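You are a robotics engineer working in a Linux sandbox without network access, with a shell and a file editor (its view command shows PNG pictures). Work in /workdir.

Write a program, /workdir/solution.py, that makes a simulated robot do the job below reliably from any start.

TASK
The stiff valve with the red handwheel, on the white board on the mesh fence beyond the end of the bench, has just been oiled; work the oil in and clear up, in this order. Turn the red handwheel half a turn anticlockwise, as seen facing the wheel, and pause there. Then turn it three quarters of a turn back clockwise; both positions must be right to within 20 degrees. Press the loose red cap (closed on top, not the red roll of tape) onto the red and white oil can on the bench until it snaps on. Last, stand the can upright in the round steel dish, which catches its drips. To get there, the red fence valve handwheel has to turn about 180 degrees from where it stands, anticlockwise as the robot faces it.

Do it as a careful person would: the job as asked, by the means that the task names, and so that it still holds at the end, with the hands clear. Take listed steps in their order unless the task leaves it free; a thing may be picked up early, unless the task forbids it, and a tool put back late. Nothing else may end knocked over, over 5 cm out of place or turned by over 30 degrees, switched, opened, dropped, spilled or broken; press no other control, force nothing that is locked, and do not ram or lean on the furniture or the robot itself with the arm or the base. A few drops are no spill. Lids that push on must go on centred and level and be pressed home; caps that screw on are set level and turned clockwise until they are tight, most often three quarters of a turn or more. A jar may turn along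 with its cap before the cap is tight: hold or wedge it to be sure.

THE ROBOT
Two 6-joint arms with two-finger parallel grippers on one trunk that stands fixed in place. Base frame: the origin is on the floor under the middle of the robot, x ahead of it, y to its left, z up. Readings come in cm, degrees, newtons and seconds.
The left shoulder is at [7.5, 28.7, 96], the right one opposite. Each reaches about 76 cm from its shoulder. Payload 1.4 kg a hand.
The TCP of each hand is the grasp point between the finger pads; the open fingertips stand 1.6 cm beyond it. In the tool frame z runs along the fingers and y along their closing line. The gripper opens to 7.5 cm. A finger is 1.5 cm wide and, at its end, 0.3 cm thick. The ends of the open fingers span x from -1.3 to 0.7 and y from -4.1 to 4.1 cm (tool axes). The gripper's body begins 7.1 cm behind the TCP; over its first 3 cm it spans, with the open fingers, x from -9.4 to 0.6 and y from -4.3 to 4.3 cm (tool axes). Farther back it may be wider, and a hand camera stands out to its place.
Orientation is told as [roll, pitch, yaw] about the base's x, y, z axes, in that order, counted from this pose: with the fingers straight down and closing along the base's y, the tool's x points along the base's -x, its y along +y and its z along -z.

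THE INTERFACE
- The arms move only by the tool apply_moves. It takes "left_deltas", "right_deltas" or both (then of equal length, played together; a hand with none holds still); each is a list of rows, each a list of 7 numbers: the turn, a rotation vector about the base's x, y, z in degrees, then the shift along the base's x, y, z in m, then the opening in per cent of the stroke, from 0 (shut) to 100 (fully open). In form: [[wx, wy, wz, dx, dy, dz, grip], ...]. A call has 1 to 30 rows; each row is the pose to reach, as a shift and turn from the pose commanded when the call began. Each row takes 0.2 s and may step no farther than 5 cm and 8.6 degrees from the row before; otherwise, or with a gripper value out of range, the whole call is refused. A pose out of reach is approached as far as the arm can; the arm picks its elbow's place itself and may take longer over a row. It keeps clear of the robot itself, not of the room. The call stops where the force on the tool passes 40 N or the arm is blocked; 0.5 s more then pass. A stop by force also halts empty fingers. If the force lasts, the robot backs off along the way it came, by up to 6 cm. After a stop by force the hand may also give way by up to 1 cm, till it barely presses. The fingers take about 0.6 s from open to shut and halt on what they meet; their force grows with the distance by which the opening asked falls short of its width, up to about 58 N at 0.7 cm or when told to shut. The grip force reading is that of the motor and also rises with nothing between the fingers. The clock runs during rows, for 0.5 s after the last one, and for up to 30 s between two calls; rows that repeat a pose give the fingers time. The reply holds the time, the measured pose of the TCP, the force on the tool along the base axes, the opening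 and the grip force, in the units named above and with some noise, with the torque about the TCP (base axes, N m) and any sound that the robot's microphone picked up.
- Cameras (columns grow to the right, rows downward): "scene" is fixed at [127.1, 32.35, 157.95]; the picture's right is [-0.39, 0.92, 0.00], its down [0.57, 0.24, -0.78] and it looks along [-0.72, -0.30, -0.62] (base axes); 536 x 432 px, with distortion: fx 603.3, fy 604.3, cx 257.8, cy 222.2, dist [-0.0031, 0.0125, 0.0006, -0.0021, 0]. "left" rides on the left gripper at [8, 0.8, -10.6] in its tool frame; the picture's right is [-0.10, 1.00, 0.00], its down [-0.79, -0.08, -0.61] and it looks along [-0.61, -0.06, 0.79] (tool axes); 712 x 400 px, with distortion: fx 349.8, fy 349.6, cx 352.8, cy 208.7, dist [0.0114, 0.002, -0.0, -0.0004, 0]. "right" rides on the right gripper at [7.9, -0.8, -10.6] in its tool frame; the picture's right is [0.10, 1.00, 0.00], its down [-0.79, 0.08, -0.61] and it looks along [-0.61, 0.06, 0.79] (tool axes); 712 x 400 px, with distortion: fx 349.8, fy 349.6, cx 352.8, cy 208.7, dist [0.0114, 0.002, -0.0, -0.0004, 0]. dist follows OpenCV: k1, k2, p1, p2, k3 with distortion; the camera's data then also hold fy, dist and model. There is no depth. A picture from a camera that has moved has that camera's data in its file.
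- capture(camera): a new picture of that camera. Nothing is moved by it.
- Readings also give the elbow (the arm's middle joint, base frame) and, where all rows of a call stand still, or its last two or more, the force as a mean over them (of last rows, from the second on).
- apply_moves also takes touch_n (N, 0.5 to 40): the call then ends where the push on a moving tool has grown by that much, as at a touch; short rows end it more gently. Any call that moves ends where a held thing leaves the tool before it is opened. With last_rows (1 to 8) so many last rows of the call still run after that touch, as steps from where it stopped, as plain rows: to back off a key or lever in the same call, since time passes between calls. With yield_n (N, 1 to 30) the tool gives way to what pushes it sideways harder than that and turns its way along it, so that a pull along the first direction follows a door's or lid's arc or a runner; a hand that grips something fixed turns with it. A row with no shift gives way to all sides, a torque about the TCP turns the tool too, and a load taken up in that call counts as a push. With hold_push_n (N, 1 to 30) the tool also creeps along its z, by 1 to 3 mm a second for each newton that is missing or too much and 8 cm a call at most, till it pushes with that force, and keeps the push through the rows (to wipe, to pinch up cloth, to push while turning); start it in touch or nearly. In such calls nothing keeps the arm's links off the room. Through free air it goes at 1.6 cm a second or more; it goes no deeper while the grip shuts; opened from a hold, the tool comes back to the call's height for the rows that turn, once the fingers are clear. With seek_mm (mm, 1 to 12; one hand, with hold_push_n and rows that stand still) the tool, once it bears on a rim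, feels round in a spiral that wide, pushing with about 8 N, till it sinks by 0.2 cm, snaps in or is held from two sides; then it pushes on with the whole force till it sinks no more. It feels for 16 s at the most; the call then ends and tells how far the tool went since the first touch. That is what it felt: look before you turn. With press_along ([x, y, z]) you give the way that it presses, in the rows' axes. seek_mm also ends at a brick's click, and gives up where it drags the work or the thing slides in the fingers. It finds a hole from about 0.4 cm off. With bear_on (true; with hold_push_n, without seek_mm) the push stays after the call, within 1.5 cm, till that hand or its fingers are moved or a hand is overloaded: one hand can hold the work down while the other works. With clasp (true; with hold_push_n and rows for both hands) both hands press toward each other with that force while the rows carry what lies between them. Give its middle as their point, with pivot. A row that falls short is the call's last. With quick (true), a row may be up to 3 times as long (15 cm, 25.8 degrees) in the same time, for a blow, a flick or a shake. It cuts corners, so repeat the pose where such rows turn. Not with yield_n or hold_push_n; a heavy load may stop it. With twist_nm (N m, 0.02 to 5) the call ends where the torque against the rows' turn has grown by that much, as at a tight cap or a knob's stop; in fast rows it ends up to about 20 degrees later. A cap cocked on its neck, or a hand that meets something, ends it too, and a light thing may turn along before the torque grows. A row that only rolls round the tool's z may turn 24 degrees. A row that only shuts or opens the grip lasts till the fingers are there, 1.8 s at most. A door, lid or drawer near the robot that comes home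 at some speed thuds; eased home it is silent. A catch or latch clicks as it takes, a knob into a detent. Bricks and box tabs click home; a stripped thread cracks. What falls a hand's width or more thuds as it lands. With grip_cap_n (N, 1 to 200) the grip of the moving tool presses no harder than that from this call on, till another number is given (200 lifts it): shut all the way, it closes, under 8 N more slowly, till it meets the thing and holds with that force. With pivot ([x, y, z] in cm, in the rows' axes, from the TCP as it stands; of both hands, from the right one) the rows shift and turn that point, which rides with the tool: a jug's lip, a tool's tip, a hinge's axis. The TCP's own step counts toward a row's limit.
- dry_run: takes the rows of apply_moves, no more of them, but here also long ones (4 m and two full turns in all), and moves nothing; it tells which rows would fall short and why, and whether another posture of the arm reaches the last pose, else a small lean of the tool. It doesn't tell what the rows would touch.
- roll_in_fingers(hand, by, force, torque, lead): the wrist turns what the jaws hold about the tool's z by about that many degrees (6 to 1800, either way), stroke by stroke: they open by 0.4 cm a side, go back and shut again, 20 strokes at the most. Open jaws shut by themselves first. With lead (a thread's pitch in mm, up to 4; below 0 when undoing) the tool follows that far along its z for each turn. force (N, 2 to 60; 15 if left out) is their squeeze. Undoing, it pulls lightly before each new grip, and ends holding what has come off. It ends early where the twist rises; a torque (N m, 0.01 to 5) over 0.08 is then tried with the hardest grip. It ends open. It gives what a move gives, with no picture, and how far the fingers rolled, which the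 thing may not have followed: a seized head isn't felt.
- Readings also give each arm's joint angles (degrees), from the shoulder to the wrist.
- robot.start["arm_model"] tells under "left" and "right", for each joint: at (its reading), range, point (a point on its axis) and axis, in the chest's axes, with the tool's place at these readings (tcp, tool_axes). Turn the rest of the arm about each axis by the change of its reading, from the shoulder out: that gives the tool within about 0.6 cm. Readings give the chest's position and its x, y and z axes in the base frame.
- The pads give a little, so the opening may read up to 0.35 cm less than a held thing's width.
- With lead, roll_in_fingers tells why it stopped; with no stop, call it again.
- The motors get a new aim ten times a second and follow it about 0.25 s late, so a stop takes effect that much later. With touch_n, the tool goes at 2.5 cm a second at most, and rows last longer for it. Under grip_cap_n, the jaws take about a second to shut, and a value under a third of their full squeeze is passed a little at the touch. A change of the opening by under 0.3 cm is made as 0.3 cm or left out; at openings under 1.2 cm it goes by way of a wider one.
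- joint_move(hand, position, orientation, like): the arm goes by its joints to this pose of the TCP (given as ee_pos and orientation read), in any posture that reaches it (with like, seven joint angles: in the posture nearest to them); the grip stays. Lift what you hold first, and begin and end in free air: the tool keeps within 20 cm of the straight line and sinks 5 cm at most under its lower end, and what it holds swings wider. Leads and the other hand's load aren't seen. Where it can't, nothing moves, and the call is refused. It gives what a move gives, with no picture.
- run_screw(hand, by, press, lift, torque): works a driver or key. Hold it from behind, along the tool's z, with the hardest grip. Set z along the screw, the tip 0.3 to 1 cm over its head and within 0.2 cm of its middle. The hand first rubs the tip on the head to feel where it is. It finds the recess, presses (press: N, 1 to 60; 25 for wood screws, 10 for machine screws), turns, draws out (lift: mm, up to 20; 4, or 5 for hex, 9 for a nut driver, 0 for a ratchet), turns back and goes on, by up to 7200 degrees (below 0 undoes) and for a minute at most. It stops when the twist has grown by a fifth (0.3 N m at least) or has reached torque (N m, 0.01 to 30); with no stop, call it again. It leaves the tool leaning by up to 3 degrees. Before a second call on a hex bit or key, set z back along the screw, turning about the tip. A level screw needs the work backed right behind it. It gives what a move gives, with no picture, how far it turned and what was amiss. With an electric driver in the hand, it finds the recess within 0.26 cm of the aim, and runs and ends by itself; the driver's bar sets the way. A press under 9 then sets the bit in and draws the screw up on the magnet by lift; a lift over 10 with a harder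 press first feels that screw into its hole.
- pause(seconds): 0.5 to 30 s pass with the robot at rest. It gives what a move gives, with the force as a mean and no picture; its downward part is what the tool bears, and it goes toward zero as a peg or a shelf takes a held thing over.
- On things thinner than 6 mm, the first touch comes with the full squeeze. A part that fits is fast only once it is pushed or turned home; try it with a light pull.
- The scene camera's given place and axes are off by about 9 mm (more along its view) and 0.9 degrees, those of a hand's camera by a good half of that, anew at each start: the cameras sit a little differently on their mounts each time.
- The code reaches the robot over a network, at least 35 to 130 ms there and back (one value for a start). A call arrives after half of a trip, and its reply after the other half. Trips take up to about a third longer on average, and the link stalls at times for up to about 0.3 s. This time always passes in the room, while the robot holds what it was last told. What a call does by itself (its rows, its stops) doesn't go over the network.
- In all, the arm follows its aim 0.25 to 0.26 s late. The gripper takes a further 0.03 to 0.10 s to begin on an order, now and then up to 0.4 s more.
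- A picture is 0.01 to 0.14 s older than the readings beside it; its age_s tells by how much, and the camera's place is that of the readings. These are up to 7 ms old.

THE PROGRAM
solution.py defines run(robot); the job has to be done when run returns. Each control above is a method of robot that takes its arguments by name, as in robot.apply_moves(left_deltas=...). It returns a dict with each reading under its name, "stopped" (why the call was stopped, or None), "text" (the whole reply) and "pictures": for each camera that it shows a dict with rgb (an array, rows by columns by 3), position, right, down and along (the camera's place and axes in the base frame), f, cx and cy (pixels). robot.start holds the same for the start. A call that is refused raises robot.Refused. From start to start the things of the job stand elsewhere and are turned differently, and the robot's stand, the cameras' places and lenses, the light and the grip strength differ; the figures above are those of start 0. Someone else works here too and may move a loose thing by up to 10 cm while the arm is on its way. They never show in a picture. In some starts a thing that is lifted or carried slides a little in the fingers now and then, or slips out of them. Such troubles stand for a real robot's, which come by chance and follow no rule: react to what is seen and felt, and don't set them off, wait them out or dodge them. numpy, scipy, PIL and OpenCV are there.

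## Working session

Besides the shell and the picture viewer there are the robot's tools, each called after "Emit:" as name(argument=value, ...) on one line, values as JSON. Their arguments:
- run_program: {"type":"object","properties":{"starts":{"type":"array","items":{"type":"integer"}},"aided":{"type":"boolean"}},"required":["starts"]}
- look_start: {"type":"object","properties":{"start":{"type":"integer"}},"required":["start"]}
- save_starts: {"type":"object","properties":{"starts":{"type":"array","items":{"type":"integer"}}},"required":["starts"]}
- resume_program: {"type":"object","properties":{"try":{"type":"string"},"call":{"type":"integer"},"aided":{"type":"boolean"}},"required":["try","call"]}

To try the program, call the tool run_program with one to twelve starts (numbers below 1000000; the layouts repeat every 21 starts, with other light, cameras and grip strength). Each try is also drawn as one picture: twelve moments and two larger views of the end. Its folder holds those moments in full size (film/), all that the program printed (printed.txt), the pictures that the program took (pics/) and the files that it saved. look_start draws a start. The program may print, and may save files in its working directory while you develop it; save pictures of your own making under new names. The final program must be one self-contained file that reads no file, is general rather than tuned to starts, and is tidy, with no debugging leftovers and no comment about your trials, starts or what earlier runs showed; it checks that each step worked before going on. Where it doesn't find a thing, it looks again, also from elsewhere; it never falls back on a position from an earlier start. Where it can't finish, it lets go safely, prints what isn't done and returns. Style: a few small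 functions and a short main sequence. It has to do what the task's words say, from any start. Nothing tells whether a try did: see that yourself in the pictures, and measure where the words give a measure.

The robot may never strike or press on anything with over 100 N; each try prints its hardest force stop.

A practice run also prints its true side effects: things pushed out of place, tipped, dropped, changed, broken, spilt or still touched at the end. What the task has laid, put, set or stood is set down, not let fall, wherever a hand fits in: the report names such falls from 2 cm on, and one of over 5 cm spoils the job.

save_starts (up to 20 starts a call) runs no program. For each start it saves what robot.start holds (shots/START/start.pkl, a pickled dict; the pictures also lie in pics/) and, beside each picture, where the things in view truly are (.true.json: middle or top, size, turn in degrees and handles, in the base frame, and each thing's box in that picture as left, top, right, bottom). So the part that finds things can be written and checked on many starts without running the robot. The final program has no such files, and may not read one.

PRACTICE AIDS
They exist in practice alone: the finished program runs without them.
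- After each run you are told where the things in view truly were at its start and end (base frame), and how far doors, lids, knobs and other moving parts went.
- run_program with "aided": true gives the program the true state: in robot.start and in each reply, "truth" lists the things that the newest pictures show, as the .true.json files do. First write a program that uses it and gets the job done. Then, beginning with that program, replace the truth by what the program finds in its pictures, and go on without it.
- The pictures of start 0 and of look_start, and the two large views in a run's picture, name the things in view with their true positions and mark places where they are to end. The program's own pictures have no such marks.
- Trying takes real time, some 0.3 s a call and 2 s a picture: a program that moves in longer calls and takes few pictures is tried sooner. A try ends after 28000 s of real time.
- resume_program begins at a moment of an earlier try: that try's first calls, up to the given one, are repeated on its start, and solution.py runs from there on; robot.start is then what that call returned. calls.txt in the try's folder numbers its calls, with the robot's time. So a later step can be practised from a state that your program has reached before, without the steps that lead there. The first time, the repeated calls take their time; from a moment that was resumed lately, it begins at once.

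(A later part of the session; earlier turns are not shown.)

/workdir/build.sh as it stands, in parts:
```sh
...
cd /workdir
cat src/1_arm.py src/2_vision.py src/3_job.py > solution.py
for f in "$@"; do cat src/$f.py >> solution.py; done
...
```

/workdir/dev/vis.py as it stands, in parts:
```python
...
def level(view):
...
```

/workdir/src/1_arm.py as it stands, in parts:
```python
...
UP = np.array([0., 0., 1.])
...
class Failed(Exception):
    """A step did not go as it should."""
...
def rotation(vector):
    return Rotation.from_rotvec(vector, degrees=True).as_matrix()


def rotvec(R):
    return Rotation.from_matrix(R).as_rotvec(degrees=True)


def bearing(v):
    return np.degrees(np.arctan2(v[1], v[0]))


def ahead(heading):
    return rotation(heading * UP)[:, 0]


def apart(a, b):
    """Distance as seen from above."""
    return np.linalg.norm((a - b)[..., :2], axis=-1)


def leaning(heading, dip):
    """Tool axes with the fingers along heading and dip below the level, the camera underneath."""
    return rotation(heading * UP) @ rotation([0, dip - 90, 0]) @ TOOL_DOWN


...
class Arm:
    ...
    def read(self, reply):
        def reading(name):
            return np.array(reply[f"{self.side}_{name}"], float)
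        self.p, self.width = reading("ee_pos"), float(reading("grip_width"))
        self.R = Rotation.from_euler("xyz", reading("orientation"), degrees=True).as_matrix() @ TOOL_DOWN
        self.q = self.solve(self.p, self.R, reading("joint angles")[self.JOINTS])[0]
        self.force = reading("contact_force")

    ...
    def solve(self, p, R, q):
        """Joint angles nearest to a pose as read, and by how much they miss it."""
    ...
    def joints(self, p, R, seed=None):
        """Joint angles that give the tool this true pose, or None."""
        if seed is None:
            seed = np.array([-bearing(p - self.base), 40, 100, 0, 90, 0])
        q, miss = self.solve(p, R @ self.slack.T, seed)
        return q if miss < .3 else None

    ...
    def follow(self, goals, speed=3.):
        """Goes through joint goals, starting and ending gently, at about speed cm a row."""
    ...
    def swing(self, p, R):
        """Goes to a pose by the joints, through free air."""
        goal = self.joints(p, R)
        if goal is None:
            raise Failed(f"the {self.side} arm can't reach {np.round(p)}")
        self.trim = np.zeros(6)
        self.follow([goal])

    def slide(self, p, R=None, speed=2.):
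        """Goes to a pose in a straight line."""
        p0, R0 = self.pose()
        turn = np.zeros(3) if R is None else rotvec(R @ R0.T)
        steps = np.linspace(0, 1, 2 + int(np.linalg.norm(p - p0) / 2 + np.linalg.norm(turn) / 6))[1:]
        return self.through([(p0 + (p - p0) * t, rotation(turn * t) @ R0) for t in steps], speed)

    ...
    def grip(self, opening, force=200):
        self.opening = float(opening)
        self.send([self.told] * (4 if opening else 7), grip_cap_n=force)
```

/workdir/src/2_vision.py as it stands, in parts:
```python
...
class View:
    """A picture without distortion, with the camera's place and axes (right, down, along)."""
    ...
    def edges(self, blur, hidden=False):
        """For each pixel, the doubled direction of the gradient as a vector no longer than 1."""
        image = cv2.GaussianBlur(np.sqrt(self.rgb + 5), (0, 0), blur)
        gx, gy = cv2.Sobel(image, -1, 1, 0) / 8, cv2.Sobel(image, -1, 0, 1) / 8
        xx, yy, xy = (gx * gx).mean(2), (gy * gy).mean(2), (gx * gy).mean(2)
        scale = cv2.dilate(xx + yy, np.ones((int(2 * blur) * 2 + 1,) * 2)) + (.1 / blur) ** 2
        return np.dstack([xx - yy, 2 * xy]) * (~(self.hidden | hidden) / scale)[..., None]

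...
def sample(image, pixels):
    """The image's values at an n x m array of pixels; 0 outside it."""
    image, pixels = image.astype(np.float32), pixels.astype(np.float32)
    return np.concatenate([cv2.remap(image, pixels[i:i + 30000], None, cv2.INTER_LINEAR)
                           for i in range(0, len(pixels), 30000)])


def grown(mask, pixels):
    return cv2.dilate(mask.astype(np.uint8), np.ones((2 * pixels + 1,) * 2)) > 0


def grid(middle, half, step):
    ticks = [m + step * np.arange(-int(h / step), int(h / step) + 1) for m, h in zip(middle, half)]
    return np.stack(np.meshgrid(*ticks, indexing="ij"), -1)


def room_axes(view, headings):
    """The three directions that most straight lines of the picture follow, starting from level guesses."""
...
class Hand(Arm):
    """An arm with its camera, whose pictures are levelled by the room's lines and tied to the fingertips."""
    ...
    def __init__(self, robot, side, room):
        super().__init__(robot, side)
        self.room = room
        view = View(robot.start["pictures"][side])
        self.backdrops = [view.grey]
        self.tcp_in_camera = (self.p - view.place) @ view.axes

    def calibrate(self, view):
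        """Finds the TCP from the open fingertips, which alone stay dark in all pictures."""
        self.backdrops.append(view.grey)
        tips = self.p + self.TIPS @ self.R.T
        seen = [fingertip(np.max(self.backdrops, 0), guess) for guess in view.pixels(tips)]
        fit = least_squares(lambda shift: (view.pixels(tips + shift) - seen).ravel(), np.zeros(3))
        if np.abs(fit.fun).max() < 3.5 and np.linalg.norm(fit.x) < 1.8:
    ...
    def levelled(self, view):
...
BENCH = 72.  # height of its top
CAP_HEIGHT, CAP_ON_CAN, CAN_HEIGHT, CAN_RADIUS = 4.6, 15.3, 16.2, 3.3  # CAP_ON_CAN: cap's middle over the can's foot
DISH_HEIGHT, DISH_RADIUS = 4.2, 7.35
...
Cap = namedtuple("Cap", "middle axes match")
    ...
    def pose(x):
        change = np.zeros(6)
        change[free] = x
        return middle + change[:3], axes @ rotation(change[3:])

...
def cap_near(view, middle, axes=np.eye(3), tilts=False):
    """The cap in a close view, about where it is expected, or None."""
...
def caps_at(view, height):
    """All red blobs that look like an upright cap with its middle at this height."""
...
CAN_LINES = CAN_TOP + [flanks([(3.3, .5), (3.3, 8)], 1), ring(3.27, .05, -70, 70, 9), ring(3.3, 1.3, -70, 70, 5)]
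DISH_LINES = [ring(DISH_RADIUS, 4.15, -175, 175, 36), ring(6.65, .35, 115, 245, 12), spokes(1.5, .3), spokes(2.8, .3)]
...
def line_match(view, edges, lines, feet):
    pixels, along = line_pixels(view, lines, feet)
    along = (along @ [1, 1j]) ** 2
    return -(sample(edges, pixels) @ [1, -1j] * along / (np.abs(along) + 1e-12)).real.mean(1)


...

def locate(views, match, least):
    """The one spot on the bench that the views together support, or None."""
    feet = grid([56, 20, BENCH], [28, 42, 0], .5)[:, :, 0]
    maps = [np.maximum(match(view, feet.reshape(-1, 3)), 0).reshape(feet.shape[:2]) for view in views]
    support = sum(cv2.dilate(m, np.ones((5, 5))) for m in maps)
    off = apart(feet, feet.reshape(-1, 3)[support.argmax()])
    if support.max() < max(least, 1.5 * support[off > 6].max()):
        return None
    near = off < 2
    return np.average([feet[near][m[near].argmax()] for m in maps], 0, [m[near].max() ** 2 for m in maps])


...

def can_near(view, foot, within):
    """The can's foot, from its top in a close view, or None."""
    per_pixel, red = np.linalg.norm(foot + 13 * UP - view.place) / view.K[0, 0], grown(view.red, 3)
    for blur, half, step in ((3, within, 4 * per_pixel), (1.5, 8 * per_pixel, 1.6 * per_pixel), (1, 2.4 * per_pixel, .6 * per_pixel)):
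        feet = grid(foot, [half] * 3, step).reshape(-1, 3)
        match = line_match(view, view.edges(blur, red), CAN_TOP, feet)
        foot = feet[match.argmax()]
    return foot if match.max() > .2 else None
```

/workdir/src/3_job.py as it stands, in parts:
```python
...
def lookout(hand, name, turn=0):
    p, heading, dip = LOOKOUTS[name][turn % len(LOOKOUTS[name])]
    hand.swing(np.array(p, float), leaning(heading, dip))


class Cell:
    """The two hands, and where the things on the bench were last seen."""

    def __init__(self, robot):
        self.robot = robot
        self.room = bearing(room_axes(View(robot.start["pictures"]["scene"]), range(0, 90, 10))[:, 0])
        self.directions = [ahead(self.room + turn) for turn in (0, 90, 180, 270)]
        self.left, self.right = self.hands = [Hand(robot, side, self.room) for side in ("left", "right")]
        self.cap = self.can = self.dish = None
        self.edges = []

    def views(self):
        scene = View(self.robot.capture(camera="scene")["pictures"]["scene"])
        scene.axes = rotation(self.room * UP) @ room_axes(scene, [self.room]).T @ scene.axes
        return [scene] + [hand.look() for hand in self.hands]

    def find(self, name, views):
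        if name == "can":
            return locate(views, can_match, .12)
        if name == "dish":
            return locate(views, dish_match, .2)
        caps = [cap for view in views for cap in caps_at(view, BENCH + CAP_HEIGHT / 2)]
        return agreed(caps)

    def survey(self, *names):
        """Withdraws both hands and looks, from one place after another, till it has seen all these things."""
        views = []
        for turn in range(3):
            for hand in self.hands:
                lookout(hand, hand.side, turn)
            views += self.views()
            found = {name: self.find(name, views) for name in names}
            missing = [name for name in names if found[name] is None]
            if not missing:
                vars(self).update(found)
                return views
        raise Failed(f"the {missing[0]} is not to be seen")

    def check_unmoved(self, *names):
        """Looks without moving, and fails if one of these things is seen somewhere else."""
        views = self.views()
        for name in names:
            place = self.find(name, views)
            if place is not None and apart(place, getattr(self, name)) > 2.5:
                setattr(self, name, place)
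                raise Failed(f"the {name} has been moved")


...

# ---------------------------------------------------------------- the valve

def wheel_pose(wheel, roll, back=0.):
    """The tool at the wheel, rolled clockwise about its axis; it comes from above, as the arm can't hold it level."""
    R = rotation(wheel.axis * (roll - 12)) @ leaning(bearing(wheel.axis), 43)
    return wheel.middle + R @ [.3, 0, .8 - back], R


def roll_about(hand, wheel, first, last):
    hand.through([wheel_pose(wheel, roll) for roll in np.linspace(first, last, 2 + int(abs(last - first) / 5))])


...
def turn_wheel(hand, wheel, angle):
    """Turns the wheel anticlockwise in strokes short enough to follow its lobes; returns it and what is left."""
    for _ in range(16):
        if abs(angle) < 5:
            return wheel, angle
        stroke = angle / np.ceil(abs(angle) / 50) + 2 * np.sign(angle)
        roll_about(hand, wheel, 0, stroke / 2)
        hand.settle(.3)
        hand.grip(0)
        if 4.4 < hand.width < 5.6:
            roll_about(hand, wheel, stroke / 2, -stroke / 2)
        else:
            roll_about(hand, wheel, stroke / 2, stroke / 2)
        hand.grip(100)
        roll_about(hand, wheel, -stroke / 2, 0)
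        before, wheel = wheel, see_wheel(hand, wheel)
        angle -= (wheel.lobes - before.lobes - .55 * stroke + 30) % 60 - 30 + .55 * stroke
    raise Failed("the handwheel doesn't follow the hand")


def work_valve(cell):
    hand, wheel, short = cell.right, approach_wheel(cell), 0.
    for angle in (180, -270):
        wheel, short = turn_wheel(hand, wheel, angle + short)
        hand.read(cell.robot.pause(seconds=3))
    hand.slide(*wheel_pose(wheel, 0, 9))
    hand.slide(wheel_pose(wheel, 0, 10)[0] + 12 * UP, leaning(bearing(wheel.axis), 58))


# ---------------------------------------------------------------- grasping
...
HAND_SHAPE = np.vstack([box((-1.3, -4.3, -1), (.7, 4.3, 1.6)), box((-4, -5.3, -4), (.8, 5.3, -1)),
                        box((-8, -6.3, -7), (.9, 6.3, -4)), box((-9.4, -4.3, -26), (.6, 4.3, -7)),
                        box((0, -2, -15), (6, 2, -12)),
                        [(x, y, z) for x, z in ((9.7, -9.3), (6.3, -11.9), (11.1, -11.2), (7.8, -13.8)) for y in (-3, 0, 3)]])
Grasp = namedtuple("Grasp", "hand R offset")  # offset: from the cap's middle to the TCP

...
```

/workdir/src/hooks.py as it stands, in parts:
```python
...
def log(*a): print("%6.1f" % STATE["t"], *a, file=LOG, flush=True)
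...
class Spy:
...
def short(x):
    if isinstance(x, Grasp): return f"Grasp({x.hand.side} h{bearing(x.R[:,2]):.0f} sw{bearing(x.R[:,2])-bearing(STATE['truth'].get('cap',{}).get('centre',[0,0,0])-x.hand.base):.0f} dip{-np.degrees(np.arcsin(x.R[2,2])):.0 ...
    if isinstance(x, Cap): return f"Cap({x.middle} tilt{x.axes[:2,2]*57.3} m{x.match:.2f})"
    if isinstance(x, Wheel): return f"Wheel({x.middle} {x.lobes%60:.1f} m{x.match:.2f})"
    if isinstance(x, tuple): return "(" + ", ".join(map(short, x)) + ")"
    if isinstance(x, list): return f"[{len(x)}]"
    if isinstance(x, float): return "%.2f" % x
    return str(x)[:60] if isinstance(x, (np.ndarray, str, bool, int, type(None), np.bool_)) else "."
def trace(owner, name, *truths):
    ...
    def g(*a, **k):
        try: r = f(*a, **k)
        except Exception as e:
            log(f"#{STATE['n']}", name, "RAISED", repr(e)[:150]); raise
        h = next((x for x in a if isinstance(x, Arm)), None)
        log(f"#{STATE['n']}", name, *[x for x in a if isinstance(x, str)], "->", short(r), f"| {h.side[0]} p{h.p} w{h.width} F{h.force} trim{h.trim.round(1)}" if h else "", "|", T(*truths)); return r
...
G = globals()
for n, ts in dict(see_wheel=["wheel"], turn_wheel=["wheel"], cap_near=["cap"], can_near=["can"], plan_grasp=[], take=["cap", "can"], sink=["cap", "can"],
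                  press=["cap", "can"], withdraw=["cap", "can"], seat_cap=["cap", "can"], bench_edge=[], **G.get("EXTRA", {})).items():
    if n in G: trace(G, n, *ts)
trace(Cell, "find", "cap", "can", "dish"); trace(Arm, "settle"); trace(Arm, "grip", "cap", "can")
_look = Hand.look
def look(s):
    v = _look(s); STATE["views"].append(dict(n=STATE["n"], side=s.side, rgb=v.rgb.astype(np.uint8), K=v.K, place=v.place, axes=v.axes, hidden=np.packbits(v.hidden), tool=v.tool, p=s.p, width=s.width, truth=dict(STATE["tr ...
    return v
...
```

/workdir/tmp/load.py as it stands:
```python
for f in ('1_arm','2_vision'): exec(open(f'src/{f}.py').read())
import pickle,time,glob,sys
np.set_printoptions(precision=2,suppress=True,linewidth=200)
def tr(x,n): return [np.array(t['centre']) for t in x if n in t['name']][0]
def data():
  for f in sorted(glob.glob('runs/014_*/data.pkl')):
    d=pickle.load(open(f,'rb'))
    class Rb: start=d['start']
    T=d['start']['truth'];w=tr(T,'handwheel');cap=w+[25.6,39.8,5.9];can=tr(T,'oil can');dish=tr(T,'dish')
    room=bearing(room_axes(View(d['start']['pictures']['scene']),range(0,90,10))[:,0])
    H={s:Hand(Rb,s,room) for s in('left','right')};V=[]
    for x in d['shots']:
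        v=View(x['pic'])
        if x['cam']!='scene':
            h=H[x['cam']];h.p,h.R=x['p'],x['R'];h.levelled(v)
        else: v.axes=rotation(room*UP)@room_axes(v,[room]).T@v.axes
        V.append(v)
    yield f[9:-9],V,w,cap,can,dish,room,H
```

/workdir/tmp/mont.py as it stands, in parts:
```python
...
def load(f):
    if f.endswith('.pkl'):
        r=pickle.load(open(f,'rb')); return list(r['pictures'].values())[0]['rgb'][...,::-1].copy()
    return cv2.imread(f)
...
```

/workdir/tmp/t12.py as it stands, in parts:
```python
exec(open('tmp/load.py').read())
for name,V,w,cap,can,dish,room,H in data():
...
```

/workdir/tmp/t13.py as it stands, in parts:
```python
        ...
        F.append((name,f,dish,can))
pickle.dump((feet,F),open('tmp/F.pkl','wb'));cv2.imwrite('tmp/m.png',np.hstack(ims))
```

```bash
cd /workdir; cat > tmp/t15.py <<'E'
exec(open('tmp/load.py').read())
# true camera position from the known things; compare with the lever model
X=[];Y=[]
import json
for f in sorted(glob.glob('runs/014_*/data.pkl')):
    d=pickle.load(open(f,'rb'))
    class Rb: start=d['start']
    T=d['start']['truth'];w=tr(T,'handwheel');cap=w+[25.6,39.8,5.9];can=tr(T,'oil can')-8.1*UP;dish=tr(T,'dish')-2.1*UP
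    H={s:Hand(Rb,s,45) for s in('left','right')}
    for x in d['shots'][:5]:
        if x['cam']=='scene': continue
        v=View(x['pic']);h=H[x['cam']];h.p,h.R=x['p'],x['R'];h.levelled(v)
        if x['tag']!='look': continue
        G=grid(np.zeros(3),[3,3,3],.3).reshape(-1,3)
        m=line_match(v,v.edges(1.3),CAN_LINES,can+G)+line_match(v,v.edges(1.7),DISH_LINES,dish+G)
        e=-G[m.argmax()];om=np.radians(rotvec(v.tool@h.R.T));r=h.R@[4.4,0,22]
        X.append(np.cross(om,r));Y.append(e);print(f[9:-9],x['cam'],e,np.cross(om,r),np.degrees(om))
X=np.array(X);Y=np.array(Y);k=(X*Y).sum()/(X*X).sum();print(k,Y.mean(0),Y.std(0),(Y-k*X).mean(0),(Y-k*X).std(0))
E
python tmp/t15.py
cat > tmp/views.py <<'E'
exec(open('tmp/load.py').read())
def views(run):
    out=[]
    for d in pickle.load(open(f'runs/{run}/views.pkl','rb')):
        K=d['K'];v=View(dict(f=K[0,0],fy=K[1,1],cx=K[0,2],cy=K[1,2],rgb=d['rgb'],position=d['place'],right=d['axes'][:,0],down=d['axes'][:,1],along=d['axes'][:,2]))
        v.hidden=np.unpackbits(d['hidden'])[:v.grey.size].reshape(v.grey.shape)>0;vars(v).update({k:d[k] for k in('n','side','tool','p','width','truth')});out.append(v)
    return out
def show(vs,n=3,sc=.8,marks=None):
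    ims=[]
    for i,v in enumerate(vs):
        im=(255*(v.rgb[...,::-1]/255)**.7).astype(np.uint8).copy()
        for q in getattr(v,'marks',[]): cv2.circle(im,tuple((q*16).round().astype(int)),20,(0,255,0),-1,cv2.LINE_AA,4)
        im=cv2.resize(im,None,fx=sc,fy=sc,interpolation=cv2.INTER_AREA);cv2.putText(im,f'#{v.n} {v.side}',(4,14),0,.5,(0,255,255),1);ims.append(im)
    while len(ims)%n: ims.append(ims[0]*0)
    cv2.imwrite('tmp/m.png',np.vstack([np.hstack(ims[i:i+n]) for i in range(0,len(ims),n)]))
E
cat > tmp/t16.py <<'E'
exec(open('tmp/views.py').read())
V=views('015_start17')[-2:]+views('015_start4')[-2:]
for v in V: print(v.side,v.place,[c.middle for c in caps_at(v,74.3)],locate([v],can_match,.05),locate([v],dish_match,.05))
show(V,2)
E
python tmp/t16.py
```

```text
start0 left [-2.4  0.6  2.4] [1.45 0.57 0.15] [ 1.33 -3.71  1.29]
start0 right [-0.9 -0.9  1.5] [ 0.73 -0.36  0.04] [-1.06 -2.05  1.38]
start1 left [-0.6 -0.9 -0. ] [-0.78  0.07 -0.08] [0.15 2.   0.47]
start1 right [-1.2 -3.   1.2] [-0.6  -1.23 -0.2 ] [-3.07  1.66 -0.98]
start11 left [-0.3  0.3 -0.6] [-0.88 -0.54 -0.08] [-1.45  2.28  0.58]
start11 right [-0.9 -0.9  1.2] [ 0.44 -0.59 -0.02] [-1.47 -1.1  -0.39]
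start2 left [-0.9  0.3  0.6] [-1.16 -0.13 -0.12] [-0.51  3.    1.56]
start2 right [-1.2 -0.9  1.5] [0.23 0.28 0.06] [ 0.83 -0.48 -1.04]
start3 left [-1.5  0.3  1.5] [0.6  0.1  0.06] [ 0.35 -1.55 -0.81]
start3 right [-0.9 -1.8  1.2] [ 0.25 -1.24 -0.11] [-3.33 -0.76  1.05]
start4 left [-1.2 -0.   1.2] [ 1.35 -0.41  0.15] [-1.09 -3.47  0.49]
start4 right [-1.2 -2.1  0.9] [-0.79 -0.69 -0.16] [-1.73  2.08 -0.37]
start5 left [-1.2 -0.   1.2] [1.17 0.65 0.11] [ 1.32 -2.93  3.3 ]
start5 right [-0.9 -1.2  1.5] [ 0.74 -0.47  0.02] [-1.36 -2.1   1.58]
start6 left [-0.3 -0.3 -0.3] [ 0.48 -0.61  0.06] [-1.63 -1.23  0.63]
start6 right [-1.5 -1.5  1.8] [ 0.23 -0.29 -0.01] [-0.46 -0.28 -2.7 ]
start7 left [-1.8 -0.   1.8] [ 1.78 -0.59  0.2 ] [-1.65 -4.56  1.36]
start7 right [-1.2 -2.4  0.9] [-0.86 -0.56 -0.15] [-1.37  2.3  -0.69]
start8 left [-1.5  0.3  1.5] [0.46 1.46 0.02] [ 4.35 -1.29 -5.72]
start8 right [-0.9 -3.   0.9] [-0.99 -1.36 -0.26] [-3.48  2.61 -0.46]
start9 left [-2.1  0.6  2.1] [ 0.   -0.13  0.  ] [-0.33 -0.   -0.03]
start9 right [-1.5 -0.   2.1] [1.68 1.37 0.33] [ 3.69 -4.18 -1.39]
0.15348477287814657 [-1.19 -0.75  1.19] [0.5  1.11 0.73] [-1.23 -0.72  1.19] [0.58 1.04 0.72]
left [ 22.08  29.04 113.56] [array([73.66,  0.87, 74.3 ])] [66.5 11.  72. ] [52.5 26.5 72. ]
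right [ 27.95 -19.27 109.46] [array([75.12,  3.13, 74.3 ])] [67.  14.5 72. ] None
left [ 20.46  29.06 112.1 ] [] [65.5 11.5 72. ] [53.5 36.5 72. ]
right [ 27.76 -19.68 110.57] [array([70.51,  6.31, 74.3 ])] [66. 13. 72.] None
```

View /workdir/tmp/m.png

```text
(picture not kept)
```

```bash
cd /workdir; python - <<'E'
s=open('src/2_vision.py').read()
a=s.index('def locate');b=s.index('def can_near')
s=s[:a]+'''def fused(sightings):
    """One place from (view, place, weight) sightings, each surer across its line of sight than along it."""
    A, b = np.zeros((3, 3)), np.zeros(3)
    for view, place, weight in sightings:
        sight = ahead(bearing(place - view.place))
        trust = weight * (np.eye(3) - .8 * np.outer(sight, sight))
        A, b = A + trust, b + trust @ place
    return np.linalg.solve(A, b)


def locate(views, match, least):
    """The one spot on the bench that the views together support, or None."""
    feet = grid([56, 20, BENCH], [28, 42, 0], .5)[:, :, 0]
    maps = [np.maximum(match(view, feet.reshape(-1, 3)), 0).reshape(feet.shape[:2]) for view in views]
    support = sum(cv2.dilate(m, np.ones((7, 7))) for m in maps)
    best = (support + .3 * cv2.blur(sum(maps), (5, 5))).argmax()
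    off = apart(feet, feet.reshape(-1, 3)[best])
    if support.max() < max(least, 1.5 * support[off > 7].max()):
        return None
    near = off < 3
    return fused((view, feet[near][m[near].argmax()], m[near].max()) for view, m in zip(views, maps))


def locate_cap(views, heights):
    """The middle of the upright cap, at one of these heights, or None."""
    seen = [(view, cap.middle, cap.match ** 2) for view in views for height in heights for cap in caps_at(view, height)]
    groups = [[other for other in seen if np.linalg.norm(other[1] - one[1]) < 4] for one in seen]
    best = max(groups, key=lambda group: sum(weight for _, _, weight in group), default=[])
    return fused(best) if sum(weight for _, _, weight in best) > .5 else None


def bench_edge(views, spot, outward):
    """A point of the first long straight edge that lies this way from a spot on the bench, or None."""
    steps, along = np.arange(4, 30, .25), np.cross(outward, UP)
    points = spot + steps[:, None, None] * outward + np.arange(-8, 8.5, .5)[:, None] * along
    support = 0
    for view in views:
        pixels = view.pixels(points)
        way = ((view.pixels(points + .01 * along) - pixels) @ [1, 1j]) ** 2
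        match = -(sample(view.edges(1.3), pixels) @ [1, -1j] * way / (np.abs(way) + 1e-12)).real.mean(1)
        support = support + cv2.dilate(np.maximum(match - .2, 0), np.ones((7, 1)))[:, 0]
    return spot + (steps[support > .5].min() + 1) * outward if support.max() > .5 else None


def bare(views, points):
    """Which of these n x m points of the bench's top show as plain surface in some view."""
    plain = False
    for view in views:
        image = cv2.GaussianBlur(np.log(view.grey + 10), (0, 0), 1.2)
        busy = np.hypot(cv2.Sobel(image, -1, 1, 0), cv2.Sobel(image, -1, 0, 1)) > .2
        plain = plain | (sample(~grown(busy | view.hidden | view.red, 2), view.pixels(points)) > .9)
    return plain


'''+s[b:]
open('src/2_vision.py','w').write(s)

s=open('src/3_job.py').read()
a=s.index('class Cell');b=s.index('# ---------------------------------------------------------------- the valve')
s=s[:a]+'''class Cell:
    """The two hands, and where the cap's middle and the feet of can and dish were last seen."""

    def __init__(self, robot):
        self.robot = robot
        self.room = bearing(room_axes(View(robot.start["pictures"]["scene"]), range(0, 90, 10))[:, 0])
        self.directions = [ahead(self.room + turn) for turn in (0, 90, 180, 270)]
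        self.left, self.right = self.hands = [Hand(robot, side, self.room) for side in ("left", "right")]
        self.cap = self.can = self.dish = None
        self.edges = []  # of the bench: a point and the way out

    def views(self):
        scene = View(self.robot.capture(camera="scene")["pictures"]["scene"])
        scene.axes = rotation(self.room * UP) @ room_axes(scene, [self.room]).T @ scene.axes
        return [scene] + [hand.look() for hand in self.hands]

    def find(self, name, views):
        if name == "cap":
            return locate_cap(views, [BENCH + CAP_HEIGHT / 2, BENCH + CAP_ON_CAN])
        return locate(views, can_match, .12) if name == "can" else locate(views, dish_match, .2)

    def survey(self, *names):
        """Looks from one pair of lookouts after another till it has seen all these things."""
        views = []
        for turn in range(3):
            for hand in self.hands:
                lookout(hand, hand.side, turn)
            views += self.views()
            found = {name: self.find(name, views) for name in names}
            missing = [name for name in names if found[name] is None]
            if not missing:
                vars(self).update(found)
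                return views
        raise Failed(f"the {missing[0]} is not to be seen")

    def moved(self, *names):
        """Looks without moving; notes and tells if one of these things is seen somewhere else."""
        views = self.views()
        for name in names:
            place = self.find(name, views)
            if place is not None and apart(place, getattr(self, name)) > 2.5:
                setattr(self, name, place)
                return True
        return False

    def measure_bench(self, views):
        spot = np.r_[self.cap[:2], BENCH]
        edges = [(bench_edge(views, spot, way), way) for way in self.directions if way @ spot < -20]
        self.edges = [edge for edge in edges if edge[0] is not None] or self.edges


'''+s[b:]
s=s.replace('''        if 4.4 < hand.width < 5.6:
            roll_about(hand, wheel, stroke / 2, -stroke / 2)
        else:
            roll_about(hand, wheel, stroke / 2, stroke / 2)
        hand.grip(100)
        roll_about(hand, wheel, -stroke / 2, 0)
''','''        end = -stroke / 2 if 4.4 < hand.width < 5.6 else stroke / 2
        roll_about(hand, wheel, stroke / 2, end)
        hand.grip(100)
        roll_about(hand, wheel, end, 0)
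''')
a=s.index('Grasp = namedtuple')
s=s[:a]+'''Grasp = namedtuple("Grasp", "heading dip offset")  # offset: from the thing's middle to the TCP
CAP_GRIPS = [(height, dip) for height in (.4, .9, 1.4) for dip in range(50, 7, -3)]
PRESS_GRIPS = [(.5, dip) for dip in range(60, 29, -3)]
CAN_GRIPS = [(-4, dip) for dip in (25, 21, 17)]  # heights count from where the cap's middle is or will be
HIGH = BENCH + 23  # a hand this high passes over everything


def clearance(cell, points, posts):
    """The gap between these points and the bench or the posts (foot, radius, height)."""
    gaps = points[:, 2] - BENCH
    for spot, outward in cell.edges:
        gaps = np.maximum(gaps, (points - spot) @ outward - .7)
    for foot, radius, height in posts:
        gaps = np.minimum(gaps, np.maximum(apart(points, foot) - radius - 1.3, points[:, 2] - foot[2] - height - .5))
    return gaps.min()


def plan_grasp(cell, hand, middle, grips, posts=(), spare=.8, headings=None):
    """The best of these grips that is clear of the bench and the posts and in reach with some to spare, or None."""
    options, straight = [], bearing(middle - hand.base)
    for heading in headings or straight + np.arange(-30, 41, 10):
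        way = ahead(heading)
        for height, dip in grips:
            R, offset = leaning(heading, dip), height * UP - .3 * way
            points = middle + offset + HAND_SHAPE @ R.T
            gap = clearance(cell, np.vstack([points, points - 4 * way + .5 * UP]), posts)
            if gap > .5:
                options.append((min(gap, 2) + dip / 8 - abs(heading - straight) / 25 - height, Grasp(heading, dip, offset)))
    for _, grasp in sorted(options, key=lambda option: -option[0]):
        p, way = middle + grasp.offset, ahead(grasp.heading)
        stations = p + spare * ahead(straight), p + spare * ahead(straight) + 2 * UP, p - 4 * way, np.r_[(p - 4 * way)[:2], HIGH]
        if all(hand.joints(station, leaning(grasp.heading, grasp.dip)) is not None for station in stations):
            return grasp
    return None


def see_cap(hand, middle):
    cap = cap_near(hand.look(), middle)
    if cap is None or np.linalg.norm(cap.middle - middle) > 4:
        raise Failed("the cap is not where it was")
    return cap.middle


def see_can(hand, top):
    foot = can_near(hand.look(), top - CAP_ON_CAN * UP, 2.2)
    if foot is None:
        raise Failed("the can is not where it was")
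    return foot + CAP_ON_CAN * UP


def take(cell, hand, middle, grasp, grips, see, watched):
    """Comes down behind a thing, moves in by sight and grips it."""
    way, R, guess = ahead(grasp.heading), leaning(grasp.heading, grasp.dip), middle
    hand.swing(np.r_[(middle + grasp.offset - 4.5 * way)[:2], HIGH], R)
    if cell.moved(*watched):
        raise Failed("things have been moved")
    hand.place(middle + grasp.offset - 5.5 * way + 2.5 * UP, R, within=.5)
    middle = see(hand, middle)
    hand.bias += middle - guess
    grips = [grip for grip in grips if grip[1] <= grasp.dip]
    grasp = plan_grasp(cell, hand, middle * [1, 1, 0] + guess[2] * UP, grips, spare=.3, headings=[grasp.heading])
    if grasp is None:
        raise Failed(f"the {hand.side} hand can't get there")
    R = leaning(grasp.heading, grasp.dip)
    hand.place(middle + grasp.offset - 4 * way + .5 * UP, R, within=.2)
    hand.place(see(hand, middle) + grasp.offset, R, speed=1)
    hand.grip(0, force=45)
    if not hand.holds():
        raise Failed("the grip missed")
    hand.origin = hand.pose()


def sink(hand, most):
    """Lowers the hand step by step till what it holds bears on something."""
    p, lag = hand.pose()[0], hand.p[2] - hand.pose()[0][2]
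    for depth in np.arange(.4, most, .4):
        hand.slide(p - depth * UP)
        if hand.p[2] - p[2] + depth - lag > .65:
            return hand.slide(np.r_[p[:2], hand.p[2] - .3])
    raise Failed("nothing is felt underneath")


def set_down(hand, p, R):
    """Moves what the hand holds over p, lowers it till it stands and lets go."""
    hand.slide(np.r_[p[:2], hand.pose()[0][2]], R)
    hand.place(p + 1.5 * UP, within=.3, speed=1)
    sink(hand, 4.5)
    withdraw(hand)


def withdraw(hand):
    """Opens the hand, draws it back and raises it over everything on the bench."""
    if hand.push:
        hand.push, hand.trim = 0., np.zeros(6)
        hand.follow([hand.q])
    hand.grip(100)
    p, R = hand.pose()
    p = p - 4.5 * ahead(bearing(R[:, 2])) + UP
    hand.slide(p, speed=1.5)
    hand.slide(p + max(HIGH - p[2], 0) * UP)


# ---------------------------------------------------------------- the can

def lift_can(cell, capped, height):
    hand, top = cell.left, cell.can + CAP_ON_CAN * UP + cell.left.bias * [1, 1, 0]
    posts = [(cell.dish, DISH_RADIUS, DISH_HEIGHT)] if apart(cell.can, cell.dish) > 5 else []
    grasp = plan_grasp(cell, hand, top, CAN_GRIPS, posts)
    if grasp is None:
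        raise Failed("the left hand can't get at the can")
    take(cell, hand, top, grasp, CAN_GRIPS, see_cap if capped else see_can, ["can"])
    p = hand.pose()[0]
    hand.push = -2.5
    hand.place(p + 1.5 * UP, within=.4, speed=1)
    hand.place(p + height * UP, within=.4, speed=1.5)


def can_pose(cell, foot):
    """The pose in which the left hand's can stands on this foot."""
    hand, (p, R) = cell.left, cell.left.origin
    R = rotation((bearing(foot - hand.base) - bearing(R[:, 2])) * UP) @ R
    return foot + hand.bias * [1, 1, 0] + (p[2] - BENCH) * UP - .3 * ahead(bearing(R[:, 2])), R


def free_spots(cell, views):
    """Bare places on the bench that the can could be moved to, the nearest first."""
    spots = grid(cell.can, [18, 18, 0], 1.5).reshape(-1, 3)
    discs = spots[:, None] + [r * ahead(a) for r in (1.5, 3, 4.3) for a in range(0, 360, 20)]
    free = (bare(views, discs) | (apart(discs, cell.can) < CAN_RADIUS + 1.5)).mean(1) > .93
    free &= (apart(spots, cell.dish) > 13) & (apart(spots, cell.cap) > 10) & (apart(spots, cell.can) > 3)
    for spot, outward in cell.edges:
        free &= (spot - spots) @ outward > 5.5
    for t in np.arange(.2, 1, .2):
        between = cell.can + t * (spots - cell.can)
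        free &= (apart(between, cell.dish) > 12) & (apart(between, cell.cap) > min(8, apart(cell.can, cell.cap)))
    return sorted(spots[free & (apart(spots, cell.left.base) < 66)], key=lambda spot: apart(spot, cell.can))


# ---------------------------------------------------------------- the cap

def plan_capping(cell, views):
    """A hand, its grasp of the cap, and the spot that the can must first be moved to, if any."""
    spots = [None] + free_spots(cell, views)[:150]
    for spare, hand in ((s, h) for s in (.8, -.2, -1.2) for h in cell.hands):
        cap = cell.cap + hand.bias * [1, 1, 0]
        if plan_grasp(cell, hand, cap, CAP_GRIPS, spare=spare) is None:
            continue
        for spot in spots[:1] + spots[1::3]:
            can, radius = (cell.can, CAN_RADIUS) if spot is None else (spot, CAN_RADIUS + 1.8)
            can, way = can + hand.bias * [1, 1, 0], bearing(can - hand.base)
            dips = {dip for dip in range(8, 51, 3) if all(
                hand.joints(can + spare * ahead(way) + height * UP, leaning(way, dip)) is not None for height in (15.5, 21))}
            posts = [(can, radius, CAN_HEIGHT), (cell.dish, DISH_RADIUS, DISH_HEIGHT)]
            grasp = plan_grasp(cell, hand, cap, [grip for grip in CAP_GRIPS if grip[1] in dips], posts, spare)
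            if grasp:
                return hand, grasp, spot
    raise Failed("no hand can get at the cap")


def cap_in_hand(hand, view, held):
    """The gripped cap in the tool's axes, starting from how it was held before."""
    cap = cap_near(view, hand.p + view.tool @ held.middle, view.tool @ held.axes, tilts=True)
    if cap is None:
        raise Failed("the cap is not in the hand")
    return Cap(view.tool.T @ (cap.middle - hand.p), view.tool.T @ cap.axes, cap.match) if cap.match > .75 else held


def cap_pose(hand, held, middle):
    """The tool pose that holds the cap level with its middle here."""
    R = hand.pose()[1]
    R = rotation(np.degrees(np.cross(R @ held.axes[:, 2], UP))) @ R
    R = rotation((bearing(middle - hand.base) - bearing(R[:, 2])) * UP) @ R
    return middle - R @ held.middle, R


def seat_cap(cell, hand):
    """Carries the gripped cap over the can and lowers it on, centred and level."""
    p, R = hand.pose()
    hand.slide(p + 2 * UP)
    hand.slide(np.r_[(p - 4 * ahead(bearing(R[:, 2])))[:2], HIGH])
    held = cap_in_hand(hand, hand.look(), Cap(R.T @ [0, 0, -.9], R.T, 0))
    sighting = 14 - 12 * np.arcsin(R[2, 2])  # the height from which the can shows under the cap
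    for _ in range(3):
        can = cell.can + hand.bias * [1, 1, 0]
        behind = can - 10 * ahead(bearing(can - hand.base))
        hand.slide(*cap_pose(hand, held, behind + 22 * UP))
        if not cell.moved("can"):
            break
    hand.place(*cap_pose(hand, held, behind + sighting * UP), within=.5)
    can = see_can(hand, can + CAP_ON_CAN * UP) - CAP_ON_CAN * UP
    hand.slide(*cap_pose(hand, held, behind + 20.5 * UP))
    for height in (20, 17.6, 16.6):
        hand.place(*cap_pose(hand, held, can + height * UP), speed=1.2)
        view = hand.look()
        held, seen = cap_in_hand(hand, view, held), can_near(view, can, .8)
        can = can if seen is None else seen
    hand.place(*cap_pose(hand, held, can + 16.3 * UP))
    sink(hand, 3.5)
    hand.origin = None


def press(hand):
    """Pushes straight down, harder and harder, and tells whether the cap was heard to snap on."""
    (p, R), heard = hand.pose(), ""
    while "snap" not in heard and hand.push < 24 and np.abs(hand.aim - hand.q).max() < 12 and apart(hand.p, p) < 1.2:
        hand.push += 2
        goal = hand.joints(np.r_[p[:2], hand.p[2]], R, hand.goal)
        hand.trim = hand.trim + .3 * (goal - hand.q)
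        heard = hand.follow([goal], speed=1)
    hand.push = 0.
    hand.follow([hand.joints(p, R, hand.goal)])
    return "snap" in heard


# ---------------------------------------------------------------- the steps: each tells whether its end is reached

def cap_can(cell):
    views, hand = cell.survey("cap", "can", "dish"), cell.left
    if cell.cap[2] > BENCH + 10:
        cap = cell.cap + hand.bias * [1, 1, 0]
        take(cell, hand, cap, plan_grasp(cell, hand, cap, PRESS_GRIPS), PRESS_GRIPS, see_cap, ["can"])
        hand.origin = None
    else:
        cell.measure_bench(views)
        hand, grasp, spot = plan_capping(cell, views)
        if spot is not None:
            lift_can(cell, False, 2)
            set_down(cell.left, *can_pose(cell, spot))
            return False
        take(cell, hand, cell.cap + hand.bias * [1, 1, 0], grasp, CAP_GRIPS, see_cap, ["cap", "can"])
        seat_cap(cell, hand)
    snapped = hand.pose()[1][2, 2] < -.55 and press(hand)
    withdraw(hand)
    return snapped


def stand_in_dish(cell):
    cell.survey("cap", "dish")
    if cell.cap[2] < BENCH + 10:
        raise Failed("the cap has come off")
    cell.can = cell.cap - CAP_ON_CAN * UP
    if apart(cell.can, cell.dish) < 4:
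        return True
    lift_can(cell, True, 7)
    hand = cell.left
    for _ in range(3):
        p, R = can_pose(cell, cell.dish)
        hand.slide(p + 7 * UP, R)
        if not cell.moved("dish"):
            break
    set_down(hand, p + .3 * UP, R)
    return False


def let_go(cell):
    """Puts back whatever a hand still holds, and takes the hands away."""
    for hand in cell.hands:
        try:
            if hand.holds() and hand.origin:
                hand.slide(hand.pose()[0] + (7 if hand.push else HIGH - hand.p[2]) * UP)
                set_down(hand, *hand.origin)
            elif hand.p[2] < HIGH - 2 or hand.opening < 100:
                withdraw(hand)
        except Failed as why:
            print(f"The {hand.side} hand is not clear: {why}.")


def persist(cell, step):
    for _ in range(8):
        try:
            if step(cell):
                return True
        except Failed as why:
            print(f"Starting over: {why}.")
            let_go(cell)
    return False


def run(robot):
    cell = Cell(robot)
    steps = [("turning the handwheel", work_valve), ("capping the can", cap_can), ("standing the can in the dish", stand_in_dish)]
    for done, (_, step) in enumerate(steps):
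        if not persist(cell, step):
            print("Not done:", ", ".join(name for name, _ in steps[done:]))
            return
    print("All done.")
'''
s=s.replace('''    hand.slide(wheel_pose(wheel, 0, 10)[0] + 12 * UP, leaning(bearing(wheel.axis), 58))
''','''    hand.slide(wheel_pose(wheel, 0, 10)[0] + 12 * UP, leaning(bearing(wheel.axis), 58))
    return True
''')
open('src/3_job.py','w').write(s)
s=open('src/2_vision.py').read()
s=s.replace('''        self.tcp_in_camera = (self.p - view.place) @ view.axes

''','''        self.tcp_in_camera = (self.p - view.place) @ view.axes
        self.bias = np.zeros(3)  # from where a survey puts things to where this hand finds them
        self.origin = None  # the pose in which it took what it holds

    def holds(self):
        return self.opening == 0 and 6 < self.width < 6.9

''')
open('src/2_vision.py','w').write(s)
s=open('src/hooks.py').read()
s=s.replace('''f"Grasp({x.hand.side} h{bearing(x.R[:,2]):.0f} sw{bearing(x.R[:,2])-bearing(STATE['truth'].get('cap',{}).get('centre',[0,0,0])-x.hand.base):.0f} dip{-np.degrees(np.arcsin(x.R[2,2])):.0f})"''','''f"Grasp(h{x.heading:.0f} dip{x.dip} z{x.offset[2]})"
    if isinstance(x, Arm): return x.side''').replace("plan_grasp=[]","plan_capping=[], lift_can=['can'], set_down=['can','dish']").replace('trace(Arm, "settle"); ','')
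open('src/hooks.py','w').write(s)
open('src/novalve.py','w').write('''
def work_valve(cell):
    lookout(cell.right, "fence"); cell.right.look(); return True
''')
E
cat > tmp/t17.py <<'E'
exec(open('tmp/load.py').read());exec(open('src/3_job.py').read())
ims=[]
for name,V,w,cap,can,dish,room,H in data():
    c=Cell.__new__(Cell);c.room=room;c.directions=[ahead(room+t) for t in(0,90,180,270)];c.left,c.right=c.hands=[H['left'],H['right']];c.edges=[]
    vs=V[1:4]
    for n in('cap','can','dish'): setattr(c,n,c.find(n,vs))
    c.measure_bench(vs);t=time.time();sp=free_spots(c,vs)
    try: h,g,spot=plan_capping(c,vs);r=(h.side,'sw%.0f'%(g.heading-bearing(cap-h.base)),g.dip,float(g.offset[2]),None if spot is None else (spot-c.can)[:2])
    except Failed as e: r=e
    print(name,(c.cap-cap)[:2],(c.can-can)[:2],(c.dish-dish)[:2],len(sp),r,'%.1fs'%(time.time()-t))
    if name in('start4','start6','start0'):
        v=V[3];im=v.rgb[...,::-1].astype(np.uint8).copy()
        for q in v.pixels(np.array(sp)): cv2.circle(im,tuple(q.astype(int)),1,(0,255,0),-1)
        ims.append(cv2.resize(im,(600,480)))
cv2.imwrite('tmp/m.png',np.hstack(ims))
E
python tmp/t17.py
```

```text
start0 [0.16 0.25] [0.26 0.36] [-0.07  0.41] 62 ('right', 'sw0', 35, 0.4, None) 1.3s
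start1 [-0.24  0.24] [0.45 0.86] [0.14 0.81] 108 ('left', 'sw0', 47, 0.4, None) 0.1s
start11 [-0.35  0.02] [-0.16 -0.36] [-0.32 -0.57] 69 ('left', 'sw40', 23, 0.4, array([-3. ,  4.5])) 0.6s
start2 [-0.05 -0.38] [ 0.37 -0.51] [0.84 0.09] 20 ('left', 'sw40', 35, 0.4, None) 0.2s
start3 [-0.26  0.32] [-0.19  0.49] [-0.04  0.35] 68 ('left', 'sw30', 32, 0.4, None) 0.6s
start4 [0.42 1.25] [0.27 0.53] [0.06 0.21] 72 ('left', 'sw41', 17, 0.4, array([-1.5,  7.5])) 1.4s
start5 [0.02 0.5 ] [0.05 0.32] [-0.24  0.03] 86 ('left', 'sw0', 44, 0.4, None) 0.2s
start6 [0.76 0.27] [0.57 0.23] [0.49 0.23] 15 ('left', 'sw20', 47, 0.4, array([3., 6.])) 0.3s
start7 [-0.58  0.33] [-0.03  0.29] [ 0.02 -0.06] 48 ('left', 'sw30', 38, 0.4, None) 0.3s
start8 [-0.66  0.13] [-0.49  0.2 ] [-0.19  0.02] 6 ('left', 'sw10', 47, 0.4, None) 0.1s
start9 [ 0.87 -0.29] [ 0.72 -0.31] [ 0.43 -0.39] 89 ('left', 'sw10', 41, 0.4, None) 0.3s
```

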